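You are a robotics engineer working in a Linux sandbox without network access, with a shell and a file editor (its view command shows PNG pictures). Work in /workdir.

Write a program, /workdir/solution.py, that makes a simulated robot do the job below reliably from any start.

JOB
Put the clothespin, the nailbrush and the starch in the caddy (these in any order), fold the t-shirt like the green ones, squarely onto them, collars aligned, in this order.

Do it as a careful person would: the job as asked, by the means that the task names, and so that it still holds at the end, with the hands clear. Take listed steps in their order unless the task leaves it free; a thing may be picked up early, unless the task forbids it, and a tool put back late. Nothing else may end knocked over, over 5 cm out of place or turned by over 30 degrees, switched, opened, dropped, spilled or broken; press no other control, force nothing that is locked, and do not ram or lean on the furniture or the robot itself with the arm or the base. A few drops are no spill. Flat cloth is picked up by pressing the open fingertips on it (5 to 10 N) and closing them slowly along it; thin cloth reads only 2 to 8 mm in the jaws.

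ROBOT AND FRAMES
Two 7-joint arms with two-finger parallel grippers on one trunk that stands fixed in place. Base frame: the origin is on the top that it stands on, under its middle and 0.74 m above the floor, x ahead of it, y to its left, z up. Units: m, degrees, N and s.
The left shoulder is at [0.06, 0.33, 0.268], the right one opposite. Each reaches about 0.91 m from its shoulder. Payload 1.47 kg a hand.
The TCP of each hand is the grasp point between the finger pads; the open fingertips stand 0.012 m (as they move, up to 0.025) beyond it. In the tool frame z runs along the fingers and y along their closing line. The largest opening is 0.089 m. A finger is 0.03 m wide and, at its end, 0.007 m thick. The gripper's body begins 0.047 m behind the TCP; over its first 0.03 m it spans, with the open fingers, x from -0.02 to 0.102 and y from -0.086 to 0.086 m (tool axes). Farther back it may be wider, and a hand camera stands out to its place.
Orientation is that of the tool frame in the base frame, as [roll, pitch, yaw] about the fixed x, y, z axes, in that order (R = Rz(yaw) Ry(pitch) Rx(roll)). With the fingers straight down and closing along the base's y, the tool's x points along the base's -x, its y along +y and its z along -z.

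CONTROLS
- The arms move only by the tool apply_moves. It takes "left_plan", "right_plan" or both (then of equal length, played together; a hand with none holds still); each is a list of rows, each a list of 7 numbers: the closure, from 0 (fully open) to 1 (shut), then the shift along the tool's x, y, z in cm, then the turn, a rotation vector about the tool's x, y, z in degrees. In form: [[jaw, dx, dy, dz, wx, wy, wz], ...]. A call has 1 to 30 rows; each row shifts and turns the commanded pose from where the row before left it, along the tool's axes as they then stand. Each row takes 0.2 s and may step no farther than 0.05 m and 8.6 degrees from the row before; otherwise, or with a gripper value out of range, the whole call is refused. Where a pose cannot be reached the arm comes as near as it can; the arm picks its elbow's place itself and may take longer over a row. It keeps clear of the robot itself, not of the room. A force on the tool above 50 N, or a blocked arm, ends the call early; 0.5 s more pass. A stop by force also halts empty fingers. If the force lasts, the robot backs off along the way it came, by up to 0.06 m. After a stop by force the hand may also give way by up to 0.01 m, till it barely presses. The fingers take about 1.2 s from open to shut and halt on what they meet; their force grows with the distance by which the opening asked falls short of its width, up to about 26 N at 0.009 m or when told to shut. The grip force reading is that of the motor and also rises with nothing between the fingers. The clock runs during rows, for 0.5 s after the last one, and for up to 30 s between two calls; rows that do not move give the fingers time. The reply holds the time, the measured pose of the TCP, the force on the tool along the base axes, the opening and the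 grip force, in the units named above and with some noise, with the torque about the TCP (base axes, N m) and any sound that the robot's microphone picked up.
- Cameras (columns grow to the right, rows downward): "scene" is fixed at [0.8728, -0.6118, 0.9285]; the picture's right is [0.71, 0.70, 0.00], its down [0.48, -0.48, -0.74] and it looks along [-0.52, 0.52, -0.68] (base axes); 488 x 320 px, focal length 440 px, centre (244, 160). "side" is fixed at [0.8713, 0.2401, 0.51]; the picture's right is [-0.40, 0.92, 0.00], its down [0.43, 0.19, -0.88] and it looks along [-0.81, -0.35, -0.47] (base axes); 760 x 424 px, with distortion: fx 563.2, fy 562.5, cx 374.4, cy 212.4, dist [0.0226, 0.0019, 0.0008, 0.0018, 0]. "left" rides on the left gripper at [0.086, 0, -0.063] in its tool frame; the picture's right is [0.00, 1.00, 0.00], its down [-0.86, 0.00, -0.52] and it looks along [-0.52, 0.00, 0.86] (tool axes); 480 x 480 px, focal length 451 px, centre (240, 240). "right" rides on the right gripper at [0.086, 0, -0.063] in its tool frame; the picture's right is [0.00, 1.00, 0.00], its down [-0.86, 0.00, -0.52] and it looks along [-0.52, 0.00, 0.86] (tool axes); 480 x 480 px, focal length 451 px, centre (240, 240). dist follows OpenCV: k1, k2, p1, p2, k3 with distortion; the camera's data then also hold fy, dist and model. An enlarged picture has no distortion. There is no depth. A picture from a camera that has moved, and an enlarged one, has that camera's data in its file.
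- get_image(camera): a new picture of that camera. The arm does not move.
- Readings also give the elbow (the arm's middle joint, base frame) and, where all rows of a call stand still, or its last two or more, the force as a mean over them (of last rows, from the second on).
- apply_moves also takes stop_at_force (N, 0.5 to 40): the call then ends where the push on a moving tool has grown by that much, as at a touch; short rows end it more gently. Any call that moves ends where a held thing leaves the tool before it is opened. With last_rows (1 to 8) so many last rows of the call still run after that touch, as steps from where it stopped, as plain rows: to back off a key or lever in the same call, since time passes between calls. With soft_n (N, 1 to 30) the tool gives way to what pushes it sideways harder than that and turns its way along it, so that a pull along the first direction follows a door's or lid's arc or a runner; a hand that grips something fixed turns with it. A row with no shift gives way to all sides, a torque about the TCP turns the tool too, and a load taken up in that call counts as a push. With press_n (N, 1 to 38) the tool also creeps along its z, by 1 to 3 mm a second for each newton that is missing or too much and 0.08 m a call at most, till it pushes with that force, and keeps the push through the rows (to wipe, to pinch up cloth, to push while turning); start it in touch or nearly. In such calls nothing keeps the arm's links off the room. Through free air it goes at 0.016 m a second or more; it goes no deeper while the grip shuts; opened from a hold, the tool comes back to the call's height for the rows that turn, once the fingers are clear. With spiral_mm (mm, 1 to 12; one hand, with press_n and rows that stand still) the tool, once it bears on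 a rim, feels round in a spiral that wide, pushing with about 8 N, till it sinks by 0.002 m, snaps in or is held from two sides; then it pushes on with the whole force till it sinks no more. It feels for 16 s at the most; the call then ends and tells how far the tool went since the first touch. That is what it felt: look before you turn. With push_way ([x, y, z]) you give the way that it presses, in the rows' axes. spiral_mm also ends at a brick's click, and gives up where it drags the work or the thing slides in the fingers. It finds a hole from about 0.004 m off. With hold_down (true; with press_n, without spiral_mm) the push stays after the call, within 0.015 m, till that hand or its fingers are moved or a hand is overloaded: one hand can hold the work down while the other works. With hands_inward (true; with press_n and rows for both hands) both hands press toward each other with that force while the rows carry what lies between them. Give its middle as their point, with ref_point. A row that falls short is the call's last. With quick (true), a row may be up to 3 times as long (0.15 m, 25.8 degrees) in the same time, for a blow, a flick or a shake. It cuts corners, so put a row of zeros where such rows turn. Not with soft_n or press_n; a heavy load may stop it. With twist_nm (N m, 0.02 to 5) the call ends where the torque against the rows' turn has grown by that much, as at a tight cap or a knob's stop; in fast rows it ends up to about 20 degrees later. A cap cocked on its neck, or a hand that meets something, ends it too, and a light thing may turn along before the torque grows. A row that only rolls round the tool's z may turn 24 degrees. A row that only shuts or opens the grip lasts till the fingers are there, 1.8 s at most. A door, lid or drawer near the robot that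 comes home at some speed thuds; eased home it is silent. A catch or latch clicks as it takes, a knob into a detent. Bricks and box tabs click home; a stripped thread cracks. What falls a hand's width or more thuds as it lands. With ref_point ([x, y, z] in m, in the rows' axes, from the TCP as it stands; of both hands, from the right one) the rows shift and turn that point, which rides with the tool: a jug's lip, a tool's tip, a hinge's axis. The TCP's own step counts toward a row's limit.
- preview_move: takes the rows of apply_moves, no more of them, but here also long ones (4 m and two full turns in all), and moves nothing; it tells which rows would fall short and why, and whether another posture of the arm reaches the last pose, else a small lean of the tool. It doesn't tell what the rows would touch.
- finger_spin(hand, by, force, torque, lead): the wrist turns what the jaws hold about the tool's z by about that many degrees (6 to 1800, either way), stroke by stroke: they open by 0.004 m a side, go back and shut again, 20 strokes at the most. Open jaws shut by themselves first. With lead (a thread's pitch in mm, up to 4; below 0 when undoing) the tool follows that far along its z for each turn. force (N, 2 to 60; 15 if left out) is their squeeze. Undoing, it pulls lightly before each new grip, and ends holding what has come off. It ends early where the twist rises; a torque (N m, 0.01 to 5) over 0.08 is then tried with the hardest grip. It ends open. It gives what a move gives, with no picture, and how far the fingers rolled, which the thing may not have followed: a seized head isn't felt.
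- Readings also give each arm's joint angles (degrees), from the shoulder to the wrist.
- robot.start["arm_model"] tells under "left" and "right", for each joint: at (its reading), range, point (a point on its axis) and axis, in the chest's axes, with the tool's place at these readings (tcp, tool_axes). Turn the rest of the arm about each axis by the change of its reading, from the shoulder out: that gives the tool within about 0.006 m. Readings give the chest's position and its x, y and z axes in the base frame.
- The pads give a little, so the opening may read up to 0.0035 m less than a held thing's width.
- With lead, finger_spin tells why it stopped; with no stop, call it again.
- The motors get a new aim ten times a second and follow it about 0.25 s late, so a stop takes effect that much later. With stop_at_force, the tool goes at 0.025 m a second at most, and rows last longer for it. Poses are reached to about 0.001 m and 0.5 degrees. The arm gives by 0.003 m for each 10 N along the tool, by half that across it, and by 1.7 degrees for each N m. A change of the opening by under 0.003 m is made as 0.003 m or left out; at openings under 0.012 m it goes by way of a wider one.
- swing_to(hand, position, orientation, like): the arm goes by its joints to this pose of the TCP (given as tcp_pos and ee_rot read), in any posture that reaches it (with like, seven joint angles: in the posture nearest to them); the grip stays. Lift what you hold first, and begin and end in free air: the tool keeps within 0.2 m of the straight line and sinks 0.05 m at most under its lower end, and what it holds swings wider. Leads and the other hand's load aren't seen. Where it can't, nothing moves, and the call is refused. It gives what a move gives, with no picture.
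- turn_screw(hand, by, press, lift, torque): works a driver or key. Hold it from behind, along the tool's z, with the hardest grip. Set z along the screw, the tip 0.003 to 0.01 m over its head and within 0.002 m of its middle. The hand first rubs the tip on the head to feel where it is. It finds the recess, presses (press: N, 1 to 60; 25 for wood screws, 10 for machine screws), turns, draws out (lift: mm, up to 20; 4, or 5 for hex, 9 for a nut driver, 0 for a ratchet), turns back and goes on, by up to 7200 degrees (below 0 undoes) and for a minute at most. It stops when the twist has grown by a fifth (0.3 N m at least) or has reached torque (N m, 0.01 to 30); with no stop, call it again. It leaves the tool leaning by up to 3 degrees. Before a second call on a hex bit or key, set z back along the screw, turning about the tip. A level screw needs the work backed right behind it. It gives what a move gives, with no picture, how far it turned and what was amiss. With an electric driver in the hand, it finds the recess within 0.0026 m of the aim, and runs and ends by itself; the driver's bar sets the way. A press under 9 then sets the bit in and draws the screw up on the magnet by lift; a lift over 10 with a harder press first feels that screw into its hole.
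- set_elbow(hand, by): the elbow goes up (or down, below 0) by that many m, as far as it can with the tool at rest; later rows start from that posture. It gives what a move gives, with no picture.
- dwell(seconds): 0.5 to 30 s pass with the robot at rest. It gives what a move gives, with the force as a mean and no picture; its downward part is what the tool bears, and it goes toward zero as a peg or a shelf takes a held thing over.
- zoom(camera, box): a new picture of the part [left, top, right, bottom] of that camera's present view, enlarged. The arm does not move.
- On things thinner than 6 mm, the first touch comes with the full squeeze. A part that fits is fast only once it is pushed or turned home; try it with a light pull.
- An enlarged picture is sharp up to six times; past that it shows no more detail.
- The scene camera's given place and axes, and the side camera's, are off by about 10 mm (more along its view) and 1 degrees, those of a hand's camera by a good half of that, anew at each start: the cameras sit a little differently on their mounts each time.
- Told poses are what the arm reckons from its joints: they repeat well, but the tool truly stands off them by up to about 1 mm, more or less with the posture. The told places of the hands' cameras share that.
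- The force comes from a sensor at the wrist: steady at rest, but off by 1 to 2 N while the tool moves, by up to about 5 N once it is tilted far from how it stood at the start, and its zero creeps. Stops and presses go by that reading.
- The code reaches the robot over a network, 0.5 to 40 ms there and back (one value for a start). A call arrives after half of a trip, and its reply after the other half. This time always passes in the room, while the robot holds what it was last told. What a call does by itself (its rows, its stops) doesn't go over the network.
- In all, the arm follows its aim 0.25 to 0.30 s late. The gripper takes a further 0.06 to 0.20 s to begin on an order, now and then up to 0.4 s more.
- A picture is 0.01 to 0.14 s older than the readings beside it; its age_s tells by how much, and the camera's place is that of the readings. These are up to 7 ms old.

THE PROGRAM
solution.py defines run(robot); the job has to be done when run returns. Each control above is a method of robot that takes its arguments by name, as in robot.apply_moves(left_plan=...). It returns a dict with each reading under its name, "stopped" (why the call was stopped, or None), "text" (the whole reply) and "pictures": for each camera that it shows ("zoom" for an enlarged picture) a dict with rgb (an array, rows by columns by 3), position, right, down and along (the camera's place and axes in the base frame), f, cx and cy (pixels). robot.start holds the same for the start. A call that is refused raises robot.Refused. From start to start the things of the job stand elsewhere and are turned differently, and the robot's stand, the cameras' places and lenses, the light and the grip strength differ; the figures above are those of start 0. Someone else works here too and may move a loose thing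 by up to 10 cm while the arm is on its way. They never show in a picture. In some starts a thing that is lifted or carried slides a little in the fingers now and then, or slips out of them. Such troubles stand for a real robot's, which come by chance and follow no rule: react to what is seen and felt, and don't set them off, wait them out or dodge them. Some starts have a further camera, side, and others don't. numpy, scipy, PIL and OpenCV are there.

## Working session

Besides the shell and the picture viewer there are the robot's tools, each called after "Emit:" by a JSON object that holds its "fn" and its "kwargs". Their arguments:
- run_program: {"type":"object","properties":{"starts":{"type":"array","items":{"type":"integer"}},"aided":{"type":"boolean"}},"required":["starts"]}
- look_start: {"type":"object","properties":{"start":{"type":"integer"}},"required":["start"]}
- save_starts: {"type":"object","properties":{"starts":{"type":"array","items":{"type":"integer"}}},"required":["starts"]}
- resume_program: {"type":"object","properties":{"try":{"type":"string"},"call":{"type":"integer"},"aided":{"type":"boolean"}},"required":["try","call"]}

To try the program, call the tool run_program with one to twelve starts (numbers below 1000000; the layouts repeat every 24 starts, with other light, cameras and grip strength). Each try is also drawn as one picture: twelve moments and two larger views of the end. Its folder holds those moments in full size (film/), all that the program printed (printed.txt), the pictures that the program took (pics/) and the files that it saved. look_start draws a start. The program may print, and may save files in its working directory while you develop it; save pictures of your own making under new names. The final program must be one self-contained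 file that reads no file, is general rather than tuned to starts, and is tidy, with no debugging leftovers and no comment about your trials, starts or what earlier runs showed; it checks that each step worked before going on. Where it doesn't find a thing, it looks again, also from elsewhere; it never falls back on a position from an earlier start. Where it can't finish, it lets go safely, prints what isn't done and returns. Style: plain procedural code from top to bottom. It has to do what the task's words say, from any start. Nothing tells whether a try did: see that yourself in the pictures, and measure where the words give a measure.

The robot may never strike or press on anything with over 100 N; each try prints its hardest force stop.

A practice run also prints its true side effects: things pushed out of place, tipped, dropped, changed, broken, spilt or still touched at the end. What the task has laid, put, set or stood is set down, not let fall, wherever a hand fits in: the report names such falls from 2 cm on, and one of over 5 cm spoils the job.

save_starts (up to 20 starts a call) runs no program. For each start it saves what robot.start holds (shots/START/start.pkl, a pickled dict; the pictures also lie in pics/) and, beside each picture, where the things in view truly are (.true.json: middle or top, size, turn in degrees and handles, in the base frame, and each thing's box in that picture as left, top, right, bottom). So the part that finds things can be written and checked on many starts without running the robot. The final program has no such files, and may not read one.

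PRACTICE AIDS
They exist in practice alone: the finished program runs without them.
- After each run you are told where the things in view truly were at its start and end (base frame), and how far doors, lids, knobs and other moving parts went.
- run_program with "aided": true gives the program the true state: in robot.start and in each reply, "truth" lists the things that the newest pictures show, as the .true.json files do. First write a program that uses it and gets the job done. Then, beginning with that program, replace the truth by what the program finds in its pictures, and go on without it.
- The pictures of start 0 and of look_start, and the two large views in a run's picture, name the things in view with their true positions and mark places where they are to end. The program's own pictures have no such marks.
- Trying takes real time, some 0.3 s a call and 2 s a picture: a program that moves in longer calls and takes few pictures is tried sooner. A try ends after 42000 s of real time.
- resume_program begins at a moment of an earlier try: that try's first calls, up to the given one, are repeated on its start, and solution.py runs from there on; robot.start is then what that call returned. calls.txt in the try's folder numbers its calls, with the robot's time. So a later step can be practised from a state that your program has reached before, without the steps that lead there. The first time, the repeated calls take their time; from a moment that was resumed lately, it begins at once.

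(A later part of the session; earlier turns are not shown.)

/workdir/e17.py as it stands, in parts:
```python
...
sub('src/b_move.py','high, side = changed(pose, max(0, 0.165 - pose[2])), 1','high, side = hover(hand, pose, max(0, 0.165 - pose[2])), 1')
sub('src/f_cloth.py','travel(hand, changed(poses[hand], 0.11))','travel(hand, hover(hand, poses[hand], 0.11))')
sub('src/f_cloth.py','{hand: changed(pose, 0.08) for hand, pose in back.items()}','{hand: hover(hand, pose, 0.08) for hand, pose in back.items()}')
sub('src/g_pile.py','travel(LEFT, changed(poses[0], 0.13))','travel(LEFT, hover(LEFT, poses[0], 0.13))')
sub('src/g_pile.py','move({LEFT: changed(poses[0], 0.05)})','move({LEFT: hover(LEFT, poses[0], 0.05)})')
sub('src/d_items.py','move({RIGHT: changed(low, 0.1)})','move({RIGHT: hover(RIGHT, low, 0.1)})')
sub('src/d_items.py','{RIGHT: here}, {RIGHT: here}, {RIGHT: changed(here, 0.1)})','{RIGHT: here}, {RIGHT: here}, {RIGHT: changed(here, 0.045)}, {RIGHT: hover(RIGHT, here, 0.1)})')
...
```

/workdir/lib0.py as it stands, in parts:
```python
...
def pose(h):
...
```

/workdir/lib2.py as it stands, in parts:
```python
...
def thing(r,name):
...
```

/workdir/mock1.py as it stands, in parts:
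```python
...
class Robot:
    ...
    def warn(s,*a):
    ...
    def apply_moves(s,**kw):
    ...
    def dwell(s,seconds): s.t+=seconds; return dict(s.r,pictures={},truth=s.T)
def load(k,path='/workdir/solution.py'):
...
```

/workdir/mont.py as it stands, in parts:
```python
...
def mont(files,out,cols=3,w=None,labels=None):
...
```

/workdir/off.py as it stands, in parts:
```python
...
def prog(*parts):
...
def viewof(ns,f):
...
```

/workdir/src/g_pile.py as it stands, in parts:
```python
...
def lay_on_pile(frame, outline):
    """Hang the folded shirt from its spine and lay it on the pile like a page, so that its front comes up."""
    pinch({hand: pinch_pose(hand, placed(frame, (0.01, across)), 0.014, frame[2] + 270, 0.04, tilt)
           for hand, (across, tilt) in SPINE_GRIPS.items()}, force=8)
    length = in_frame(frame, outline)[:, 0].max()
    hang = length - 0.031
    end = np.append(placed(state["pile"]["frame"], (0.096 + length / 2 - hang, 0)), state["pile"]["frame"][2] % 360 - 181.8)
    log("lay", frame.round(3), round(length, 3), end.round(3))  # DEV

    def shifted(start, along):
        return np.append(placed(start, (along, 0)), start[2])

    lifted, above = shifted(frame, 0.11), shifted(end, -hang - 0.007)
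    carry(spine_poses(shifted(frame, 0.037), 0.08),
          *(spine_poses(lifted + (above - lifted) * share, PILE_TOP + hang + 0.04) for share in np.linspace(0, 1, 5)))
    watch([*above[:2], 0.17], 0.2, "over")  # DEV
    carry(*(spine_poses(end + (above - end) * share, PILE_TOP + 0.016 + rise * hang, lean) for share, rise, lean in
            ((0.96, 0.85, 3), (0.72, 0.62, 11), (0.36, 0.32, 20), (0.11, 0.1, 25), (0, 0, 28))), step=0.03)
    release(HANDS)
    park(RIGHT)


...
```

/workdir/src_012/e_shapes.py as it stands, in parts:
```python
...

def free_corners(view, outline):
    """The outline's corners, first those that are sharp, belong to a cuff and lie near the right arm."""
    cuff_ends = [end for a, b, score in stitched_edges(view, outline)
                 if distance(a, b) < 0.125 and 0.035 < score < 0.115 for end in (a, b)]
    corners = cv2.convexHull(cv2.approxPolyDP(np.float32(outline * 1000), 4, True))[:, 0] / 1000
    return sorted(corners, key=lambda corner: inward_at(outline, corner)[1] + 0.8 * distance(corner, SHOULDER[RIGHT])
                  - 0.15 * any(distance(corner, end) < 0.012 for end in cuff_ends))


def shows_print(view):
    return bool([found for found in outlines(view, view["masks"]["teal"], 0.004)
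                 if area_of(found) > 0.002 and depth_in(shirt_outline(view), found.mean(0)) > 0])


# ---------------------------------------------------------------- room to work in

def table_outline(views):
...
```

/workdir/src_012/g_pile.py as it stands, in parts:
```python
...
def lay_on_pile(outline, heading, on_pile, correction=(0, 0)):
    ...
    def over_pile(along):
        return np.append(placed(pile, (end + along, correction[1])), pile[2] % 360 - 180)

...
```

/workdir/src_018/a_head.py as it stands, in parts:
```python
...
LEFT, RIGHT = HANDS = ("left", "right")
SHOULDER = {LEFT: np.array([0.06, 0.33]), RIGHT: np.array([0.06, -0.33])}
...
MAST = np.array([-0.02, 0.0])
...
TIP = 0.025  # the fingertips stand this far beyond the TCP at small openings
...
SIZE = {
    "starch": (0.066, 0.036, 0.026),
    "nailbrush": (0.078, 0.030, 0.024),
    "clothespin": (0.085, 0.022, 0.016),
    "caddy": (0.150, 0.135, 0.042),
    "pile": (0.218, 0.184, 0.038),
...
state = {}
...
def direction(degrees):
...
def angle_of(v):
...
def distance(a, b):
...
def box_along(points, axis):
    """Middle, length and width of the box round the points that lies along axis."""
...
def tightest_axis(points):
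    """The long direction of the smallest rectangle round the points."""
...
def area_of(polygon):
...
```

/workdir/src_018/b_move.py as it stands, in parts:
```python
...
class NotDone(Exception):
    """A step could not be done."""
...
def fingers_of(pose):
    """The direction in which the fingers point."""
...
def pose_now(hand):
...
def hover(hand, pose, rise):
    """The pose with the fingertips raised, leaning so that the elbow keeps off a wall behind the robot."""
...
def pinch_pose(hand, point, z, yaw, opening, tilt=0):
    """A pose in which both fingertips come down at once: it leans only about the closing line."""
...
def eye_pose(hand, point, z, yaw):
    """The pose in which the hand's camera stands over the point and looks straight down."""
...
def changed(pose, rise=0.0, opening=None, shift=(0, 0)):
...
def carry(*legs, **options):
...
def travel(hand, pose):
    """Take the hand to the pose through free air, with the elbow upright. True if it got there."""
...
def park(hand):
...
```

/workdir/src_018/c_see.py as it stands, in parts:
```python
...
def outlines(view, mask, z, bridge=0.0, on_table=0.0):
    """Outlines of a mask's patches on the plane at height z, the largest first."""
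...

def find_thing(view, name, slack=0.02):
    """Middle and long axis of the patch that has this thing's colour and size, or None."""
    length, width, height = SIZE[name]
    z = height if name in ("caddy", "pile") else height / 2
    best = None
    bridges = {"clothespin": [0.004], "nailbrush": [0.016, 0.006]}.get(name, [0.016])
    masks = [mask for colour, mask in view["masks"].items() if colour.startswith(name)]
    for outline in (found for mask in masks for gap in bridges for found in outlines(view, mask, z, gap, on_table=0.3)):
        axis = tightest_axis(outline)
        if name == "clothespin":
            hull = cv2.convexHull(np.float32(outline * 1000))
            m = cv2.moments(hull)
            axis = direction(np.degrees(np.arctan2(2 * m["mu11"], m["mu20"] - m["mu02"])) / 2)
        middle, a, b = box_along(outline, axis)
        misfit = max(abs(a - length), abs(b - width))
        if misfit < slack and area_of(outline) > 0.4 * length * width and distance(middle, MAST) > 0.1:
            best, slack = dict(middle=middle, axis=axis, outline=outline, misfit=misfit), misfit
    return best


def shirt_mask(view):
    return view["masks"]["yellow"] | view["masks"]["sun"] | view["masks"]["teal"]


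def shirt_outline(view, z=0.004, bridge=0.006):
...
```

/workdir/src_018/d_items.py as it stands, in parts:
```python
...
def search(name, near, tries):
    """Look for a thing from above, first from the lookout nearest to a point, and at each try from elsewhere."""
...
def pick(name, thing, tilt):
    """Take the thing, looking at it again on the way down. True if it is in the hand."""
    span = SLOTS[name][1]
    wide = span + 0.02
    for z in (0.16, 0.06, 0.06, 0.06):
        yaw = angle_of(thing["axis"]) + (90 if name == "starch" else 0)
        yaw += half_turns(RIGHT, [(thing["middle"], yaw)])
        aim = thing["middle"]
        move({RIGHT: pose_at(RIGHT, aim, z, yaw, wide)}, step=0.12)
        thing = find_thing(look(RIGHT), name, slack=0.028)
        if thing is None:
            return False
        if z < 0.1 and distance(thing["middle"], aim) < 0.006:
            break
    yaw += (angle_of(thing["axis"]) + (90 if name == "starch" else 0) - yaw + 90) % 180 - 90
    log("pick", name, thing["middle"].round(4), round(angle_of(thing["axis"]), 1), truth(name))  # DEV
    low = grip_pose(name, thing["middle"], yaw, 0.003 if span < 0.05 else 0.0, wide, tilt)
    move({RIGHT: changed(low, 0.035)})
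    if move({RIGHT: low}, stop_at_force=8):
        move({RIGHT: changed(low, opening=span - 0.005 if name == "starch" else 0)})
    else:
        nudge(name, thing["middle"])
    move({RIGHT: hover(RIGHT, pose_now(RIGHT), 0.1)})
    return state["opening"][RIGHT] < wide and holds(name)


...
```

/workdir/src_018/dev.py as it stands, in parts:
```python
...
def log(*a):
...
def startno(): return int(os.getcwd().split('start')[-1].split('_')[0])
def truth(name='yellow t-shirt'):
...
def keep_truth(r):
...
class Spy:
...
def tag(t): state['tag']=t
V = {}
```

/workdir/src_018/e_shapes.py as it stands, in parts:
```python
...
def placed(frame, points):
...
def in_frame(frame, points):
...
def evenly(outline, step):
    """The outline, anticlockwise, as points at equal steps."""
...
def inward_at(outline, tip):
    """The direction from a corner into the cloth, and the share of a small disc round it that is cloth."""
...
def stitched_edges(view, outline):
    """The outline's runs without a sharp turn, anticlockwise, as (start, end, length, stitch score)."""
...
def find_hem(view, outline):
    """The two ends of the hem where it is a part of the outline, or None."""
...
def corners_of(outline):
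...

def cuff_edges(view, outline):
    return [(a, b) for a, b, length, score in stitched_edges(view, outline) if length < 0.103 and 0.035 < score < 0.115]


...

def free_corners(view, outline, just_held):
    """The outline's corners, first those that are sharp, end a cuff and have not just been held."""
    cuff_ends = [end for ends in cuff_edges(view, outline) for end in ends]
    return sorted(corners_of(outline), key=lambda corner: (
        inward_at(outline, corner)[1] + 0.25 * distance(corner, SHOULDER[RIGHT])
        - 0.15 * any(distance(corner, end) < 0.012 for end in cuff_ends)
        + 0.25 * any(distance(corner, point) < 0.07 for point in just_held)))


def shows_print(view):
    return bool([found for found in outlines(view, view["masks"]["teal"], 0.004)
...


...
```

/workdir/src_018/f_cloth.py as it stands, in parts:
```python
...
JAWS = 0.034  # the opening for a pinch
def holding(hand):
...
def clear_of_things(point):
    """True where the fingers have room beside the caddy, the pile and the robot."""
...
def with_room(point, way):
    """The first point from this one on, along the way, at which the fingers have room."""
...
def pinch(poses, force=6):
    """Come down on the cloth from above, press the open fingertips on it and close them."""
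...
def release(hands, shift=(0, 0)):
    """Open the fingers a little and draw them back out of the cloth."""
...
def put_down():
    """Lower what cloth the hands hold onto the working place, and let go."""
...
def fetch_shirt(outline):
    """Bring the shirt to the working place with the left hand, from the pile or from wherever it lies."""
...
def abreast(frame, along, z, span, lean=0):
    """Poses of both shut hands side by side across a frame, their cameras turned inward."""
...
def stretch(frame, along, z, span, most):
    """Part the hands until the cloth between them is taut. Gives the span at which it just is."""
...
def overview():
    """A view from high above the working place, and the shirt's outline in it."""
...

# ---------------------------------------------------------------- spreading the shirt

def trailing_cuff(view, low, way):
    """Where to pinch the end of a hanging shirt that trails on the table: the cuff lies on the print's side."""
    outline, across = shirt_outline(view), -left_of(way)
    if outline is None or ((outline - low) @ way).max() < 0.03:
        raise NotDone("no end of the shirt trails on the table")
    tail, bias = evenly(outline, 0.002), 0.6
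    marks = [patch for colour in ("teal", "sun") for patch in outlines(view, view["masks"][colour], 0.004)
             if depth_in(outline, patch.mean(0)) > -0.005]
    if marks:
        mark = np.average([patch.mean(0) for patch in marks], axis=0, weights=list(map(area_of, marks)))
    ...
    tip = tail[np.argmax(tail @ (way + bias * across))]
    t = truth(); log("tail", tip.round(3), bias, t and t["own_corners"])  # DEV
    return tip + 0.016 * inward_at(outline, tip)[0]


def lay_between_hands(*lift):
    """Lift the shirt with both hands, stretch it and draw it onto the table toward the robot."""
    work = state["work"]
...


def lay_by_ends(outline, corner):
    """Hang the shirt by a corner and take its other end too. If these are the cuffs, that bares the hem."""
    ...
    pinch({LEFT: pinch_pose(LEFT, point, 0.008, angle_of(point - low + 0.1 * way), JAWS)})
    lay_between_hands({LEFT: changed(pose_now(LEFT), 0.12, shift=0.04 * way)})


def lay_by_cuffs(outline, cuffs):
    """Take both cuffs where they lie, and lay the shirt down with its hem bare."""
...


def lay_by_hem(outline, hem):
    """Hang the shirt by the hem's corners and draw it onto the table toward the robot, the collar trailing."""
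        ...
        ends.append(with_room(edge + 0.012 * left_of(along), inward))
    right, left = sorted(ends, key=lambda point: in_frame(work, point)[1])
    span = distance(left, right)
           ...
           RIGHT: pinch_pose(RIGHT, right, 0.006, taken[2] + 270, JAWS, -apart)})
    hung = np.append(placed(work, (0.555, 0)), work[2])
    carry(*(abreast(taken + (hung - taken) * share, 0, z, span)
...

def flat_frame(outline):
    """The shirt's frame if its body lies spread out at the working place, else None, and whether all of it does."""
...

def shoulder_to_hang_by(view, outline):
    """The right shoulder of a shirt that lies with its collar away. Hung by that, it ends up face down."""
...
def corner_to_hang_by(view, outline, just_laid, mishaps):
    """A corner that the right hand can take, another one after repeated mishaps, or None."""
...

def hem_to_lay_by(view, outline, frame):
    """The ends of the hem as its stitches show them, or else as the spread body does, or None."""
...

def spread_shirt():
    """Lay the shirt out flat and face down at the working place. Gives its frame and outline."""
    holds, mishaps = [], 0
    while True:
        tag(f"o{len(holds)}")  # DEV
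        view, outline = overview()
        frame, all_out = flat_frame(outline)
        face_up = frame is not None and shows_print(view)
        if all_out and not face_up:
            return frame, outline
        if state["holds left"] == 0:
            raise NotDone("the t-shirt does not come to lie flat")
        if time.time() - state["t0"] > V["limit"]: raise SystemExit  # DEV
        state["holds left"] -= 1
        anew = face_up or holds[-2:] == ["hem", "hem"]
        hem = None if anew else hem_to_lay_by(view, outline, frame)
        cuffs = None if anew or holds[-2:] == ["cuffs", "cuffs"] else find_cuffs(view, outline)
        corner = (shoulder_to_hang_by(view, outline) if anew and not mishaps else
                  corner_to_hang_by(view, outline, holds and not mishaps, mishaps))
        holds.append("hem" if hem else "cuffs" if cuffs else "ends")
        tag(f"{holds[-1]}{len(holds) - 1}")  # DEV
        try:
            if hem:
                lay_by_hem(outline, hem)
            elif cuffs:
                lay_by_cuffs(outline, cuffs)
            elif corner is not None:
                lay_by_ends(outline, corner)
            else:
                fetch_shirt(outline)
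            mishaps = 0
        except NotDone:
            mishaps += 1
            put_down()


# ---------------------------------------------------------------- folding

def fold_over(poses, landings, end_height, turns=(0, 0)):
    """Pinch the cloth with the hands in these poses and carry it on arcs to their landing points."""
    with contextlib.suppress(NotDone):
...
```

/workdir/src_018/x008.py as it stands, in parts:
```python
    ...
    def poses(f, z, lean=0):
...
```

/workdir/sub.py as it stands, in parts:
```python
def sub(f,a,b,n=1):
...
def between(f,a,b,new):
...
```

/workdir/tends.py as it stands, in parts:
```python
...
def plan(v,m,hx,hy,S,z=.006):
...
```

```bash
cd /workdir; cat > e19.py <<'E'
from sub import *
between('src/c_see.py','def find_thing(','def shirt_mask','''def find_thing(view, name, slack=0.02, near=None):
    """Middle and long axis of the patch that has this thing's colour and size, or None."""
    length, width, height = SIZE[name]
    z = height if name in ("caddy", "pile") else height / 2
    things = []
    bridges = {"clothespin": [0.004], "nailbrush": [0.016, 0.006]}.get(name, [0.016])
    masks = [mask for colour, mask in view["masks"].items() if colour.startswith(name)]
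    for outline in (found for mask in masks for gap in bridges for found in outlines(view, mask, z, gap, on_table=0.3)):
        axis = tightest_axis(outline)
        if name == "clothespin":
            hull = cv2.convexHull(np.float32(outline * 1000))
            m = cv2.moments(hull)
            axis = direction(np.degrees(np.arctan2(2 * m["mu11"], m["mu20"] - m["mu02"])) / 2)
        middle, a, b = box_along(outline, axis)
        misfit = max(abs(a - length), abs(b - width))
        if misfit < slack and area_of(outline) > 0.4 * length * width and distance(middle, MAST) > 0.1:
            strayed = 0 if near is None else max(0, distance(middle, near) - 0.03)
            things.append(dict(middle=middle, axis=axis, outline=outline, misfit=misfit + strayed))
    return min(things, key=lambda thing: thing["misfit"], default=None)


''')
sub('src/d_items.py','name, slack=0.028)','name, slack=0.028, near=aim)')
sub('src/g_pile.py','% 360 - 181.8)','% 360 - 180)')
between('src/e_shapes.py','def cuff_edges(','def free_corners(','')
between('src/e_shapes.py','def free_corners(','def shows_print(','''def free_corners(view, outline):
    """The outline's corners, first those that are sharp, end a cuff and lie near the right arm."""
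    cuff_ends = [end for *ends, length, score in stitched_edges(view, outline)
                 if length < 0.103 and 0.035 < score < 0.115 for end in ends]
    return sorted(corners_of(outline), key=lambda corner: (
        inward_at(outline, corner)[1] + 0.25 * distance(corner, SHOULDER[RIGHT])
        - 0.15 * any(distance(corner, end) < 0.012 for end in cuff_ends)))


def outermost(outline, frame, angle):
    """The corner that sticks out most in this direction of the frame."""
    return max(corners_of(outline), key=lambda corner: (
        corner @ direction(frame[2] + angle) - 0.15 * inward_at(outline, corner)[1]))


''')
between('src/f_cloth.py','def lay_between_hands(','def lay_by_ends(','''def lay_between_hands(lift, span):
    """Lift the shirt with both hands, stretch it and draw it onto the table toward the robot."""
    work = state["work"]
    carry(*lift, abreast(work, 0.39, 0.38, span), step=0.08)
    span = stretch(work, 0.39, 0.38, span, 0.5)
    log("span", span)  # DEV
    carry(*(abreast(work, along, z, min(span, most)) for along, z, most in
            ((0.33, 0.29, 0.5), (0.19, 0.17, 0.37), (0.08, 0.07, 0.32), (0.035, 0.016, 0.28))))
    release(HANDS)


''')
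sub('src/f_cloth.py','lay_between_hands({LEFT: changed(pose_now(LEFT), 0.12, shift=0.04 * way)})','lay_between_hands([{LEFT: changed(pose_now(LEFT), 0.12, shift=0.04 * way)}], 0.31)')
between('src/f_cloth.py','def lay_by_cuffs(','def lay_by_hem(','''def pinch_both(left, right, z):
    """Pinch at two points. Gives the frame across which the hands then stand, and their span."""
    span, ahead = distance(left, right), state["work"][2]
    taken = np.append((left + right) / 2, (angle_of(left - right) + 90 - ahead) % 360 - 180 + ahead)
    apart = np.clip(250 * (0.25 - span), 0, 20)
    if span < 0.17 or abs(taken[2] - ahead) > 116:
        raise NotDone("the hands would be in each other's way")
    pinch({LEFT: pinch_pose(LEFT, left, z, taken[2] + 90, JAWS, -apart),
           RIGHT: pinch_pose(RIGHT, right, z, taken[2] + 270, JAWS, -apart)})
    return taken, span


def lay_by_corners(outline, angles):
    """Take two corners where they lie. Unless they are opposite ones of the shirt, that bares the hem."""
    corners = [outermost(outline, state["work"], angle) for angle in angles]
    ways = [inward_at(outline, corner)[0] for corner in corners]
    taken, span = pinch_both(*(with_room(corner + 0.016 * way, way) for corner, way in zip(corners, ways)), 0.01)
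    hung, span = np.append(placed(state["work"], (0.39, 0)), state["work"][2]), min(span, 0.31)
    lay_between_hands([abreast(taken + (hung - taken) * share, 0, z, span)
                       for share, z in ((0, 0.1), (0.3, 0.28), (0.65, 0.42), (1, 0.46))], span)


''')
between('src/f_cloth.py','    right, left = sorted(ends, key','    hung = np.append(placed(work, (0.555','''    right, left = sorted(ends, key=lambda point: in_frame(work, point) @ (0.45, 1))
    taken, span = pinch_both(left, right, 0.006)
''')
between('src/f_cloth.py','def shoulder_to_hang_by(','def hem_to_lay_by(','''def corner_to_hang_by(view, outline, mishaps):
    """A corner that the right hand can take, another one after repeated mishaps, or None."""
    corners = [corner for corner in free_corners(view, outline)
               if clear_of_things(corner) and distance(corner, SHOULDER[RIGHT]) < 0.71]
    return corners[mishaps // 2 % len(corners)] if corners else None


''')
between('src/f_cloth.py','def spread_shirt(','# ---------------------------------------------------------------- folding','''def spread_shirt():
    """Lay the shirt out flat and face down at the working place. Gives its frame and outline."""
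    holds, mishaps = [None], 0
    while True:
        tag(f"o{len(holds) - 1}")  # DEV
        view, outline = overview()
        frame, all_out = flat_frame(outline)
        face_up = frame is not None and shows_print(view)
        face_up = face_up or all_out and V.pop("flip", False)  # DEV
        if all_out and not face_up:
            return frame, outline
        if state["holds left"] == 0:
            raise NotDone("the t-shirt does not come to lie flat")
        if time.time() - state["t0"] > V["limit"]: raise SystemExit  # DEV
        state["holds left"] -= 1
        hem = hem_to_lay_by(view, outline, frame)
        if face_up and mishaps < 2:
            hold = "side"
        elif hem and holds[-2:] != ["hem", "hem"] and mishaps < 2:
            hold = "hem"
        else:
            hold = "ends" if mishaps else NEXT_HOLD[holds[-1]]
        tag(f"{hold.replace(' and ', '')}{len(holds) - 1}")  # DEV
        try:
            if hold == "hem":
                lay_by_hem(outline, hem)
            elif hold in CORNERS:
                lay_by_corners(outline, CORNERS[hold])
            elif (corner := corner_to_hang_by(view, outline, mishaps)) is not None:
                lay_by_ends(outline, corner)
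            else:
                fetch_shirt(outline)
                hold = None
            mishaps = 0
        except NotDone:
            mishaps += 1
            put_down()
        holds.append(hold)


''')
sub('src/f_cloth.py','''# ---------------------------------------------------------------- spreading the shirt

''','''# ---------------------------------------------------------------- spreading the shirt

# The directions in which the left and the right hand's corners stick out. The hold by a side leaves
# the hem pointing at the robot, where the hands can swap its ends and so turn the shirt over.
CORNERS = {"far and right": (0, -135), "left and far": (135, 0), "sleeves": (55, -55), "side": (70, 135)}
# The hold that follows one which has not bared the hem.
NEXT_HOLD = {None: "ends", "ends": "far and right", "far and right": "left and far", "left and far": "far and right",
             "hem": "sleeves", "sleeves": "far and right", "side": "far and right"}


''')
E
python3 e19.py; cat > tpair.py <<'E'
#!/usr/bin/env python3
# non-flat, no-hem overviews with the corners that the pair holds would take
from tends import *
ims=[];N=[];W=230
for d in sorted(glob.glob('runs/01[3468]_*')):
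    L=open(d+'/log.txt').read(); m=re.search(r'room \[(.*?)\]',L)
    if not m or '235' in d: continue
    work=state['work']=np.array(m.group(1).split()[:3],float)
    for g in sorted(glob.glob(d+'/0[1-4]_*left.pkl')): viewof(ns,g)
    for f in sorted(glob.glob(d+'/*_o[1-9]*_left.pkl')):
        v=viewof(ns,f); o=shirt_outline(v); t=v['truth'].get('yellow t-shirt')
        if o is None or not t or find_hem(v,o) or t['lies_open']>.85: continue
        im,P=plan(v,placed(work,(0.2,0)),.27,.27,W/.54)
        for a,c in((0,(255,0,0)),(-135,(0,0,255)),(135,(0,160,0))): cv2.circle(im,P(outermost(o,work,a)),6,c,2)
        ims.append(im[:W,:W]); N.append(f.split('start')[1][:-9])
print(len(ims)); mont(ims,'view/a.png',8,None,N)
E
python3 tpair.py
```

```text
54
```

View /workdir/view/a.png

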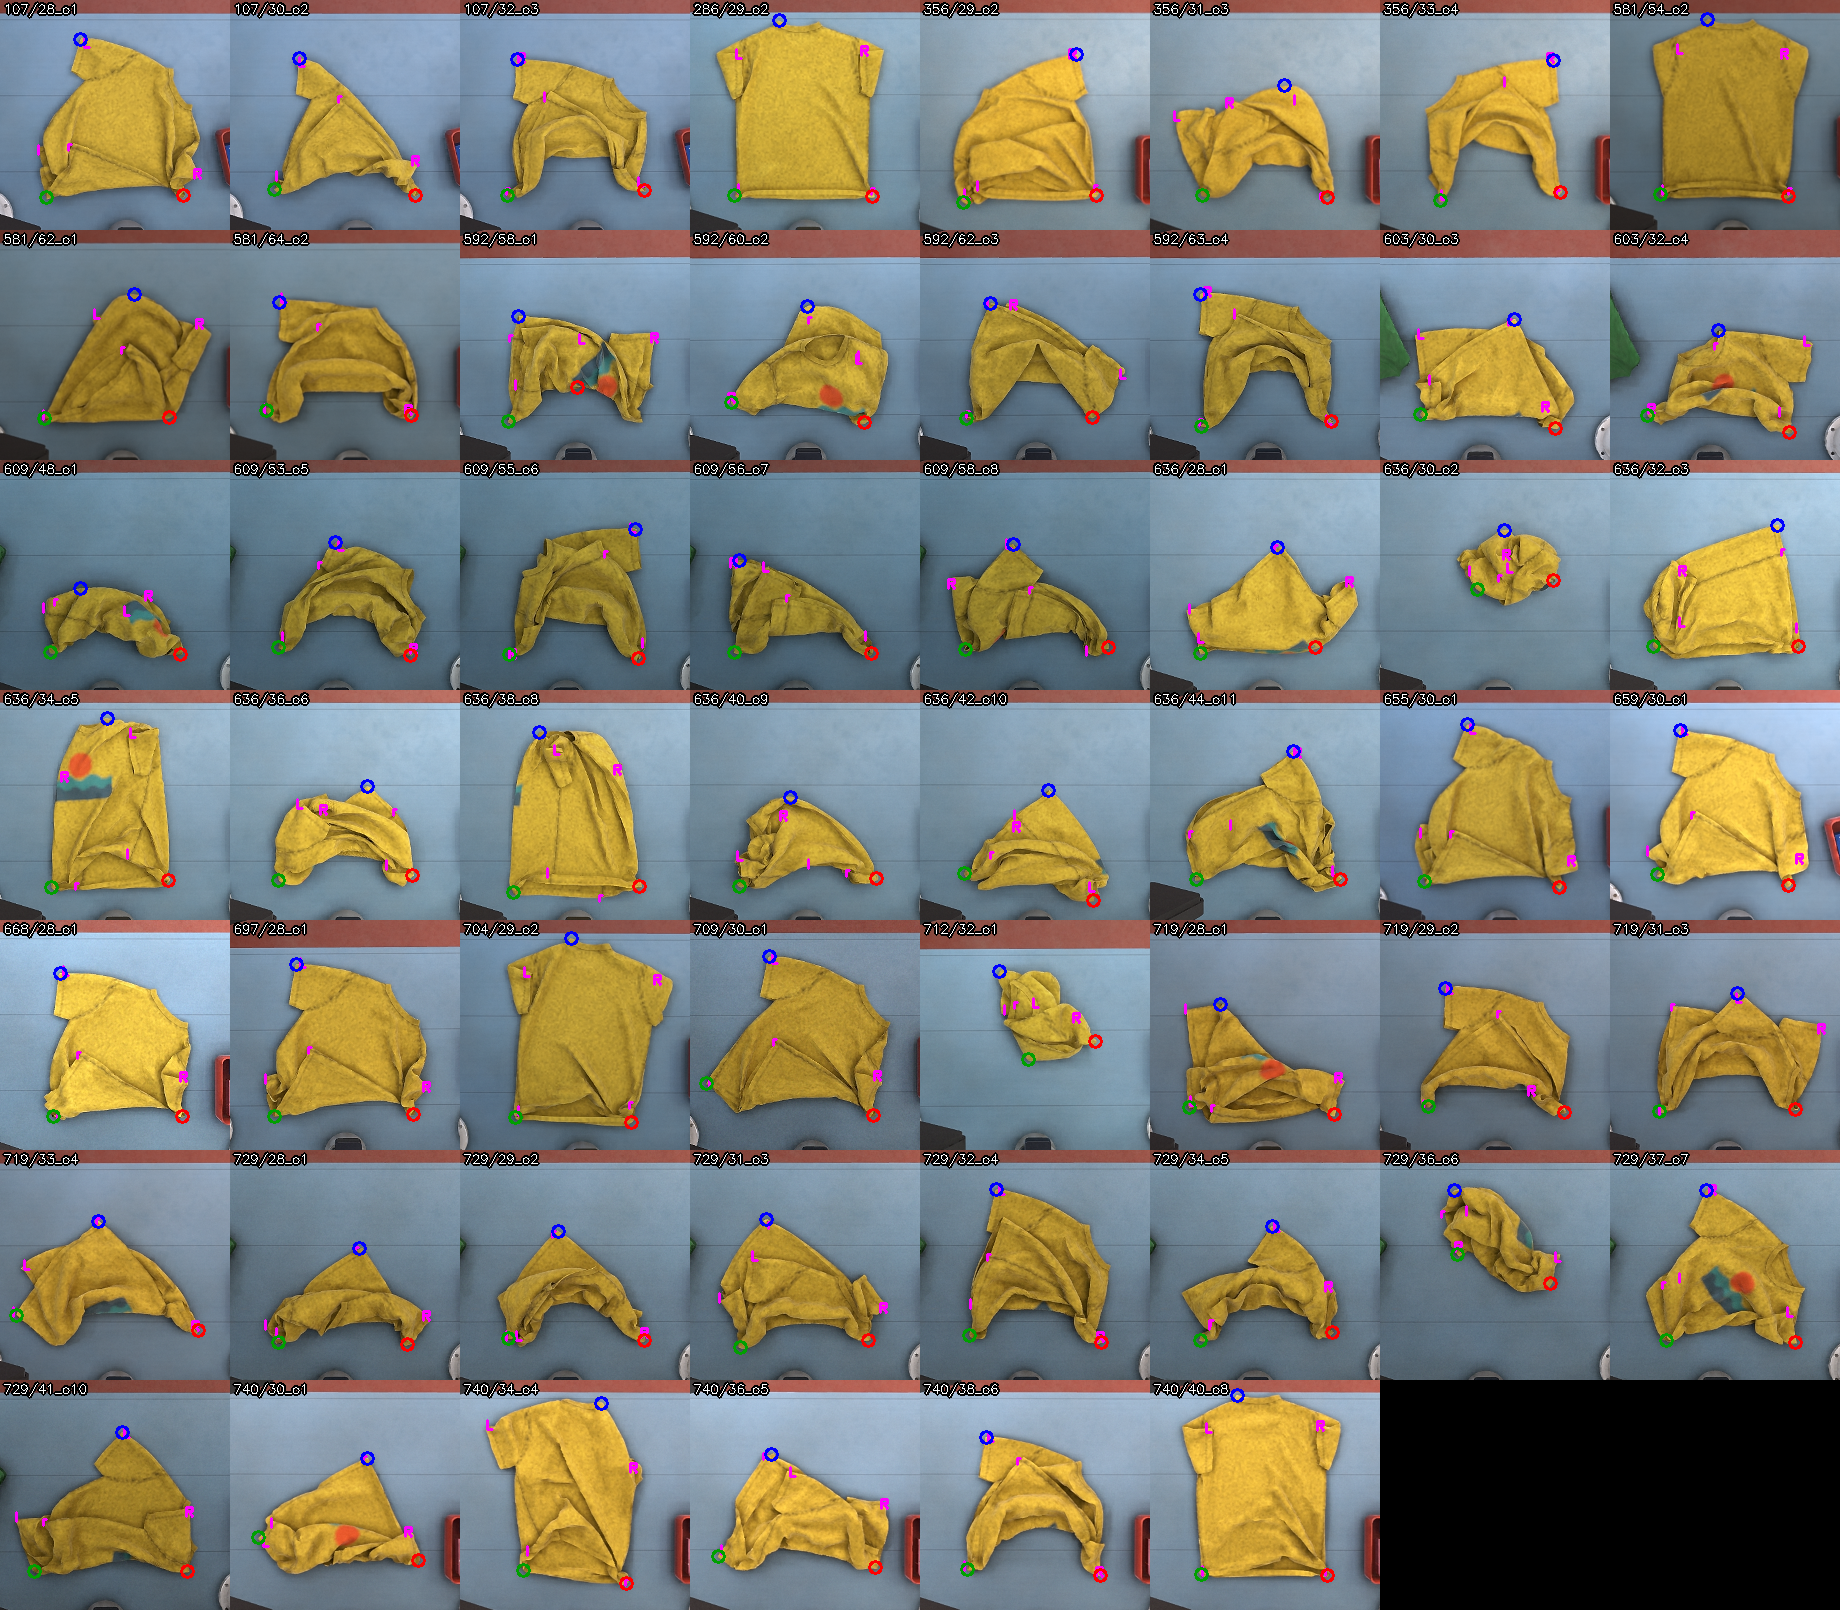

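```bash
cd /workdir; cat mock1.py m13.py | head -120
```

```text
# kinematic mock with a drawn scene and a capsule model
import pickle,sys,os,numpy as np,cv2,importlib.util,traceback
from scipy.spatial.transform import Rotation as Rot
SH={'left':np.array([0.06,0.33,0.268]),'right':np.array([0.06,-0.33,0.268])}
def caps(h,p,R):
    z=R.apply([0,0,1]); fl=p-0.247*z; f=fl-SH[h]; u=f-(f@z)*z; w=fl-0.076*u/np.linalg.norm(u); d=w-SH[h]; D=np.linalg.norm(d)
    e=np.arcsin(d[2]/D)+np.arccos(np.clip((D*D-0.0346)/(0.595*D),-1,1)); r=d[:2]/np.linalg.norm(d[:2]); el=SH[h]+0.298*np.r_[r*np.cos(e),np.sin(e)]
    cam=p+R.apply([0.08,0,-0.075]); y=R.apply([0,0.03,0])
    return D,el,[('base',SH[h]*[1,1,0],SH[h],0.06),('upper',SH[h],el,0.055),('fore',el,w,0.047),('wrist',w,fl,0.047),('hand',fl-0.03*z,p-0.15*z,0.045),('grip',p-0.08*z+y,p-0.08*z-y,0.035),('cam',cam,cam-0.02*z,0.025),('finger',p-0.04*z,p+0.015*z,0.015)]
def seg(a,b,c,d):
    t=np.linspace(0,1,12)[:,None]; return np.linalg.norm((a+(b-a)*t)[:,None]-(c+(d-c)*t)[None],axis=2).min()
def gap(A,B):
    return min((seg(a[1],a[2],b[1],b[2])-a[3]-b[3],a[0],b[0]) for a in A for b in B)
MASTC=[('mast',np.array([-0.03,0,0]),np.array([-0.03,0,0.09]),0.065),('pole',np.array([-0.04,0,0.09]),np.array([-0.06,0,0.8]),0.02)]
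COL=dict(yellow=(205,170,45),pile=(55,125,65),caddy=(190,60,45),starch=(55,85,170),nailbrush=(170,130,85),clothespin=(225,135,160),sun=(240,90,45))
def rectp(c,yaw,a,b):
    u=np.array([np.cos(np.radians(yaw)),np.sin(np.radians(yaw))]); v=np.array([-u[1],u[0]])
    return np.array([c[:2]+i*a/2*u+j*b/2*v for i,j in((1,1),(1,-1),(-1,-1),(-1,1))])
class Robot:
    class Refused(Exception): pass
    def __init__(s,n):
        s.start=pickle.load(open(f'/workdir/shots/{n%24 if n%24<20 else 0}/start.pkl','rb')); s.L=pickle.load(open('/workdir/layouts.pkl','rb'))[n%24]
        s.r={k:v for k,v in s.start.items() if k not in('pictures','arm_model')}; s.t=0; s.T=[]; s.note=''; s.hook=lambda r:None
        g=lambda k,d:s.L.get(k,d); c=g('caddy',dict(centre=[.285,-.185],yaw=90)); p=g('folded green t-shirt',dict(centre=[.39,.6],yaw=75))
        s.scene={'caddy':(rectp(np.array(c['centre']),c['yaw'],.135,.15),.042),'pile':(rectp(np.array(p['centre']),p['yaw'],.189,.225),.036)}
        for k in('starch','nailbrush','clothespin'): t=s.L[k]; s.scene[k]=(rectp(np.array(t['centre']),t['yaw'],*t['size'][:2]),t['size'][2]/2)
        s.scene['yellow']=(np.array(s.L['yellow t-shirt']['centre'][:2])+np.array([[.05,-.105],[.09,0],[.06,.08],[-.02,.1],[-.09,.08],[-.04,-.07]]),.01)
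        s.edge=0.5; s.warned=set()
    def warn(s,*a):
        k=(s.m.state.get('tag'),)+a[:-1]
        if k not in s.warned: s.warned.add(k); print('  WARN',*k,a[-1])
    def apply_moves(s,**kw):
        hs=[h for h in SH if h+'_plan' in kw]; n=len(kw[hs[0]+'_plan']); assert 1<=n<=30 and all(len(kw[h+'_plan'])==n for h in hs); f=3 if kw.get('quick') else 1
        P={h:(np.array(s.r[h+'_tcp_pos']),Rot.from_euler('xyz',s.r[h+'_ee_rot'],degrees=True)) for h in SH}; worst=(1,)
        for i in range(n):
            for h in hs:
                r=kw[h+'_plan'][i]; p,R=P[h]; q=s.r[h+'_joint angles']=list(s.r[h+'_joint angles'])
                assert 0<=r[0]<=1 and np.linalg.norm(r[1:4])<=5*f and np.linalg.norm(r[4:])<=8.6*f,r
                def azyaw(p,R):
                    z=R.apply([0,0,1]); l=Rot.align_vectors([z],[[0,0,-1]])[0]; x=(l.inv()*R).apply([-1,0,0]); w=p-0.247*z*0
                    return np.degrees(np.arctan2(x[1],x[0])-np.arctan2(w[1]-SH[h][1],w[0]-0.06))
                a=azyaw(p,R); p=p+R.apply(r[1:4])/100; R=R*Rot.from_rotvec(r[4:],degrees=True); P[h]=p,R
                q[6]+=((azyaw(p,R)-a+180)%360-180)*(1 if h=='left' else -1)
                if abs(q[6])>168: s.warn('J7',h,(round(q[6]),p.round(2)))
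                s.r[h+'_opening']=max(0.089*(1-r[0]),0.02 if s.m.state.get('tag')=='items' else 0.004)
            C={h:caps(h,*P[h]) for h in SH}
            for h in hs:
                if C[h][0]>0.632 or C[h][0]<0.115: s.warn('D',h,(round(C[h][0],3),P[h][0].round(2)))
                if C[h][1][0]<(-0.15 if h=='left' else -0.135): s.warn('elbow',h,(C[h][1].round(2),P[h][0].round(2)))
                g=min(gap(C[h][2][3:],MASTC),gap(C[h][2][4:],C[h][2][:1]))
                if g[0]<0.015: s.warn('near',h,g[1],g[2],(round(g[0],3),P[h][0].round(2)))
            worst=min(worst,gap(C['left'][2],C['right'][2])+(P['left'][0].round(2).tolist(),P['right'][0].round(2).tolist()))
        if worst[0]<0.03: s.warn('arms',worst[1],worst[2],(round(worst[0],3),worst[3:]))
        for h in hs: s.r[h+'_tcp_pos']=P[h][0].tolist(); s.r[h+'_ee_rot']=P[h][1].as_euler('xyz',degrees=True).tolist()
        d=P['left'][0]-P['right'][0]; F=max(0,np.linalg.norm(d)-0.34)*60*d/np.linalg.norm(d); s.r['left_ft_force']=(-F).round(1).tolist(); s.r['right_ft_force']=F.round(1).tolist()
        s.t+=0.5+0.2*n; s.r['time_s']=round(s.t,1); s.r['stopped']=None; s.r['text']=''
        return dict(s.r,pictures={})
    def get_image(s,camera):
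        s.hook(s); h=camera; R=Rot.from_euler('xyz',s.r[h+'_ee_rot'],degrees=True); c=s.r[h+'_tcp_pos']+R.apply([0.086,0,-0.063]); k=np.radians(31)
        A=R.apply([[0,1,0],[-np.cos(k),0,-np.sin(k)],[-np.sin(k),0,np.cos(k)]]); im=np.zeros((480,480,3),'u1'); im[:]=(160,85,75)
        v,u=np.mgrid[:480,:480]; d=np.dstack([(u-239.5)/451,(v-239.5)/451,0*u+1])@A; xy=c[:2]+d[...,:2]*c[2]/np.maximum(-d[...,2:],1e-3)
        im[(xy[...,0]<s.edge)&(xy[...,0]>s.edge-.7)&(xy[...,1]>-.6)&(xy[...,1]<.8)]=(122,144,160)
        for k,(poly,z) in s.scene.items():
            d=(np.c_[poly,np.full(len(poly),z)]-c)@A.T
            if d[:,2].min()>0.01: cv2.fillPoly(im,[np.int32((d[:,:2]/d[:,2:]*451+239.5)*16)],COL[k.rstrip('0123456789')],cv2.LINE_AA,4)
        return dict(pictures={h:dict(rgb=im,position=c,right=A[0],down=A[1],along=A[2],f=451.,cx=240.,cy=240.)},truth=s.T)
    def zoom(s,camera,box): return dict(pictures={},truth=s.T)
    def preview_move(s,**kw): return dict(text='fine')
    def dwell(s,seconds): s.t+=seconds; return dict(s.r,pictures={},truth=s.T)
def load(k,path='/workdir/solution.py'):
    d=f'/tmp/m_start{k}'; os.system(f'rm -rf {d}'); os.makedirs(d); os.chdir(d)
    sp=importlib.util.spec_from_file_location('sol',path); m=importlib.util.module_from_spec(sp); sp.loader.exec_module(m)
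    r=Robot(k); r.m=m; return m,r
import sys; sys.path.insert(0,'/workdir')
from mock1 import *
PL=pickle.load(open('/workdir/places.pkl','rb'))
def hook(s):
    m=s.m; tag=m.state['tag']; W=m.state.get('work')
    def put(P,z=0.005): s.scene['yellow']=(np.array(P),z)
    s.T=[dict(name='yellow t-shirt',centre=[0,0,0],own_corners=[],neck=[0,0,0],lies_open=0,top_z=0)]
    if tag in('room','back') and 'work' in m.state and s.__dict__.get('slid')!=tag:
        s.slid=tag; s.scene['caddy']=(s.scene['caddy'][0]+s.shift*(1 if tag=='room' else -1),.042)
        for k in('starch','nailbrush','clothespin'): s.scene.pop(k,None)
    if tag=='ends0': put(m.placed(W,[(0.2,-0.1),(0.29,-0.1),(0.3,0.0),(0.26,0.07),(0.22,0.02)]))
    if tag=='o1': put(m.placed(W,[(0.03,-0.14),(0.03,0.14),(0.2,0.17),(0.335,0.155),(0.325,-0.155),(0.2,-0.17)]))
    if tag in('o2',): put(m.placed(W+[0.005,0,2],m.FLAT))
    tp=lambda P,lo:np.c_[P[:,0],np.clip(P[:,1],-lo*np.interp(P[:,0],[0,.24],[.066,.089]),np.interp(P[:,0],[0,.24],[.066,.089]))]; F=m.evenly(m.FLAT,.004)
    if tag=='side1': put(m.placed(W+[0.005,0,2],tp(F,9)))
    if tag=='side2': put(m.placed(W+[0.005,0,2],tp(F,1)))
    if tag=='cross': put(m.placed(W+[0.005,0,2],np.clip(m.FLAT,(0.205,-.092),(1,.092))))
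    if tag=='undo':
        s.u=s.__dict__.get('u',0)+1
        if s.u>1: put(m.placed(W,[(0.2,-0.1),(0.29,-0.1),(0.3,0.0),(0.26,0.07),(0.18,0.06)]))
    if tag in('lay','home','back'): put(s.scene['pile'][0],0.05); s.scene['sun']=(s.scene['pile'][0].mean(0)+.028*np.array([m.direction(a) for a in range(0,360,20)]),.07)
Robot.set_elbow=lambda s,hand,by:dict(s.r,pictures={})
def swing(s,hand,position,orientation,like):
    s.r[hand+'_joint angles']=like; s.r[hand+'_tcp_pos']=position; s.r[hand+'_ee_rot']=orientation
    if abs(like[6])>170: s.warn('swingJ7',hand,(round(like[6]),np.round(position,2)))
    return s.apply_moves(**{hand+'_plan':[[1-s.m.state['opening'][hand]/0.089,0,0,0,0,0,0]]})
Robot.swing_to=swing
for k in map(int,sys.argv[1:]):
    m,r=load(k); r.n=k; r.hook=hook; m.calibrate=lambda v:0; P=PL[k%24]; m.MOCK=1
    m.table_outline=lambda v:np.array(P['table'],float); r.edge=P['table'][:,0].max()
    r.scene['pile']=(m.placed(P['pf'],m.FOLDED),.036)
    m.find_hem=lambda v,o:None if m.state['tag']=='o0' else tuple(m.placed(m.state['work'],[(0.325,-0.155),(0.335,0.155)]))
    m.fill_caddy=lambda:None; m.shows_print=lambda v:m.state['tag'] in('lay','back')
    pr=m.plan_room
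    def room():
        f,r.shift=pr(); return f,r.shift
    m.plan_room=room
    bp=m.next_push
    def push(*a):
        kd,p,sh=bp(*a); r.scene['pile']=(r.scene['pile'][0]+sh,.036); return kd,p,sh
    m.next_push=push
    print(k,flush=True); m.run(r); sys.stdout.flush(); os.system("grep -A12 Traceback log.txt | grep -v '^  \\[\\|swung' | tail -8; grep -E 'NOTDONE|^room|^fault|^corner' log.txt | cut -c1-60 | tr '\n' '|'; echo")
```

```bash
cd /workdir; python3 - <<'E'
from sub import *
sub('src/f_cloth.py','''    t = truth(); log("tail"''','''    if V.pop("deep", False): tip = tail.mean(0) - 0.012 * way + 0.015 * across  # DEV
    t = truth(); log("tail"''')
E
cat > src/x019.py <<'E'
V = {}
def variants(robot):
    keep_truth(robot.start); state["t0"] = time.time(); state["robot"] = Spy(robot)
    V.update(limit=8500, kind=startno() // 24 % 3)
    log(V)
def stack_shirt():
    k = V["kind"]
    for step in (["deep", "fetch", "flip"], ["flip", "fetch", "fetch"], ["fetch", "flip", "fetch"])[k] + ["fetch"] * 5:
        state["holds left"] = 16; log("ROUND", step)
        if step == "fetch":
            tag("fetch"); state["robot"].dwell(seconds=0.5); fetch_shirt(overview()[1])
        else: V[step] = True
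        spread_shirt(); log("FLAT after", 16 - state["holds left"])
E
./b.sh h_run.py x019.py; cat > m19.py <<'E'
import sys; sys.path.insert(0,'/workdir')
import off,re,glob
from mock1 import *
def swing(s,hand,position,orientation,like):
    s.r[hand+'_joint angles']=like; s.r[hand+'_tcp_pos']=position; s.r[hand+'_ee_rot']=orientation
    if abs(like[6])>170: s.warn('swingJ7',hand,(round(like[6]),np.round(position,2)))
    return s.apply_moves(**{hand+'_plan':[[1-s.m.state['opening'][hand]/0.089,0,0,0,0,0,0]]})
Robot.swing_to=swing
ns=off.prog('a_head.py','b_move.py','c_see.py','e_shapes.py')
m,r=load(0); r.m=m
far=dict(middle=np.array([1.,1]),axis=np.array([1.,0]))
def case(name,work,fn):
    m.state.update(robot=r,readings=r.r,opening={h:.089 for h in m.HANDS},work=work,caddy=far,pile=far,tag='p'); m.park('right'); m.travel('left',m.eye_pose('left',m.placed(work,(0.225,0.035)),.66,work[2]+90)); m.state['tag']=name
    try: fn()
    except m.NotDone as e: print(name,'NOTDONE',e)
for f,hs in [('018_start729/28_o1',0),('018_start729/32_o4',0),('013_start356/29_o2',0),('014_start609/55_o6',0),('018_start740/30_o1',0),('014_start655/30_o1',0),('018_start729/39_o9',1),('018_start740/40_o8',1),('016_start704/29_o2',1),('013_start286/29_o2',1)]:
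    d='/workdir/runs/'+f.split('/')[0]; work=np.array(re.search(r'room \[(.*?)\]',open(d+'/log.txt').read()).group(1).split()[:3],float)
    for g in sorted(glob.glob(d+'/0[1-4]_*left.pkl')): off.viewof(ns,g)
    o=ns['shirt_outline'](off.viewof(ns,'/workdir/runs/'+f+'_left.pkl'))
    for h in (['far and right','left and far'],['sleeves','side'])[hs]: case(f[9:]+' '+h,work,lambda:m.lay_by_corners(o,m.CORNERS[h]))
for work in ([.096,-.024,0],[.13,0,5],[.1,.02,-5]):
  work=np.array(work)
  for s in (1,-1):
    for sk in (-.08,0,.08):
      P=m.placed(work,[(0.03,.14*s),(0.34,.14*s+sk),(0.34,-.15*s),(0.03,-.15*s)]); hem=(P[0],P[1])[::-s]
      case(f'hem {work} {s} {sk}',work,lambda:m.lay_by_hem(m.evenly(P,.002),hem))
E
python3 m19.py 2>&1 | cut -c1-200
```

```text
  WARN 729/28_o1 far and right arms cam cam (np.float64(-0.01), ([0.32, -0.06, 0.15], [0.14, -0.17, 0.16]))
  WARN 609/55_o6 far and right arms wrist hand (np.float64(-0.005), ([0.39, -0.15, 0.15], [0.13, -0.16, 0.16]))
  WARN 609/55_o6 far and right arms cam cam (np.float64(0.026), ([0.39, -0.15, 0.11], [0.12, -0.16, 0.11]))
  WARN 740/30_o1 far and right arms cam cam (np.float64(0.008), ([0.42, -0.04, 0.15], [0.21, -0.16, 0.16]))
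  WARN hem [ 0.096 -0.024  0.   ] -1 -0.08 arms fore hand (np.float64(-0.02), ([0.42, -0.23, 0.14], [0.16, -0.16, 0.16]))
  WARN hem [ 0.096 -0.024  0.   ] -1 0 arms wrist hand (np.float64(0.008), ([0.42, -0.15, 0.14], [0.16, -0.15, 0.16]))
  WARN hem [ 0.096 -0.024  0.   ] -1 0.08 arms cam cam (np.float64(0.027), ([0.42, -0.08, 0.14], [0.15, -0.15, 0.16]))
  WARN hem [0.13 0.   5.  ] 1 -0.08 arms fore hand (np.float64(0.029), ([0.44, 0.08, 0.14], [0.16, 0.13, 0.16]))
  WARN hem [0.13 0.   5.  ] -1 -0.08 arms fore hand (np.float64(0.026), ([0.47, -0.18, 0.14], [0.2, -0.13, 0.16]))
  WARN hem [ 0.1   0.02 -5.  ] 1 -0.08 arms fore hand (np.float64(0.009), ([0.42, 0.04, 0.14], [0.16, 0.14, 0.16]))
  WARN hem [ 0.1   0.02 -5.  ] 1 0 arms fore hand (np.float64(0.029), ([0.43, 0.12, 0.14], [0.16, 0.14, 0.16]))
  WARN hem [ 0.1   0.02 -5.  ] -1 -0.08 arms fore hand (np.float64(-0.019), ([0.41, -0.21, 0.14], [0.15, -0.12, 0.16]))
  WARN hem [ 0.1   0.02 -5.  ] -1 0 arms fore hand (np.float64(0.015), ([0.41, -0.14, 0.14], [0.15, -0.11, 0.16]))
```

```bash
cd /workdir; python3 - <<'E'
from sub import *
between('src/f_cloth.py','def pinch(poses','    carry(poses)\n','''def pinch(poses, force=6, leader=None):
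    """Come down on the cloth from above, press the open fingertips on it and close them."""
    tips = [pose[:3] + TIP * fingers_of(pose) for pose in poses.values()]
    if not all(tip[2] > 0.045 or clear_of_things(tip) for tip in tips):
        raise NotDone("there is no room for the fingers")
    for hand in HANDS:
        if not holding(hand) and (hand not in poses or leader not in (hand, None)):
            park(hand)
    for hand in sorted(HANDS, key=lambda hand: hand != leader):
        if hand in poses:
            travel(hand, hover(hand, poses[hand], 0.025 if hand == leader else 0.11))
''')
between('src/f_cloth.py','    pinch({LEFT: pinch_pose(LEFT, left, z','    return taken, span','''    leader = None if abs(taken[2] - ahead) < 40 else LEFT if taken[2] > ahead else RIGHT  # the near hand ducks first
    pinch({LEFT: pinch_pose(LEFT, left, z, taken[2] + 90, JAWS, -apart),
           RIGHT: pinch_pose(RIGHT, right, z, taken[2] + 270, JAWS, -apart)}, leader=leader)
''')
E
./b.sh h_run.py x019.py; python3 m19.py 2>&1 | cut -c1-200
```

```text
  WARN 729/28_o1 far and right arms cam wrist (np.float64(0.014), ([0.32, -0.06, 0.16], [0.13, -0.17, 0.06]))
  WARN 729/28_o1 far and right arms cam hand (np.float64(0.021), ([0.32, -0.06, 0.15], [0.13, -0.17, 0.06]))
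  WARN 729/28_o1 far and right arms cam cam (np.float64(0.004), ([0.32, -0.06, 0.04], [0.13, -0.17, 0.04]))
  WARN 609/55_o6 far and right arms cam cam (np.float64(0.029), ([0.45, -0.02, 0.35], [0.25, -0.18, 0.35]))
  WARN 740/30_o1 far and right arms cam cam (np.float64(0.012), ([0.43, -0.02, 0.18], [0.23, -0.15, 0.18]))
```

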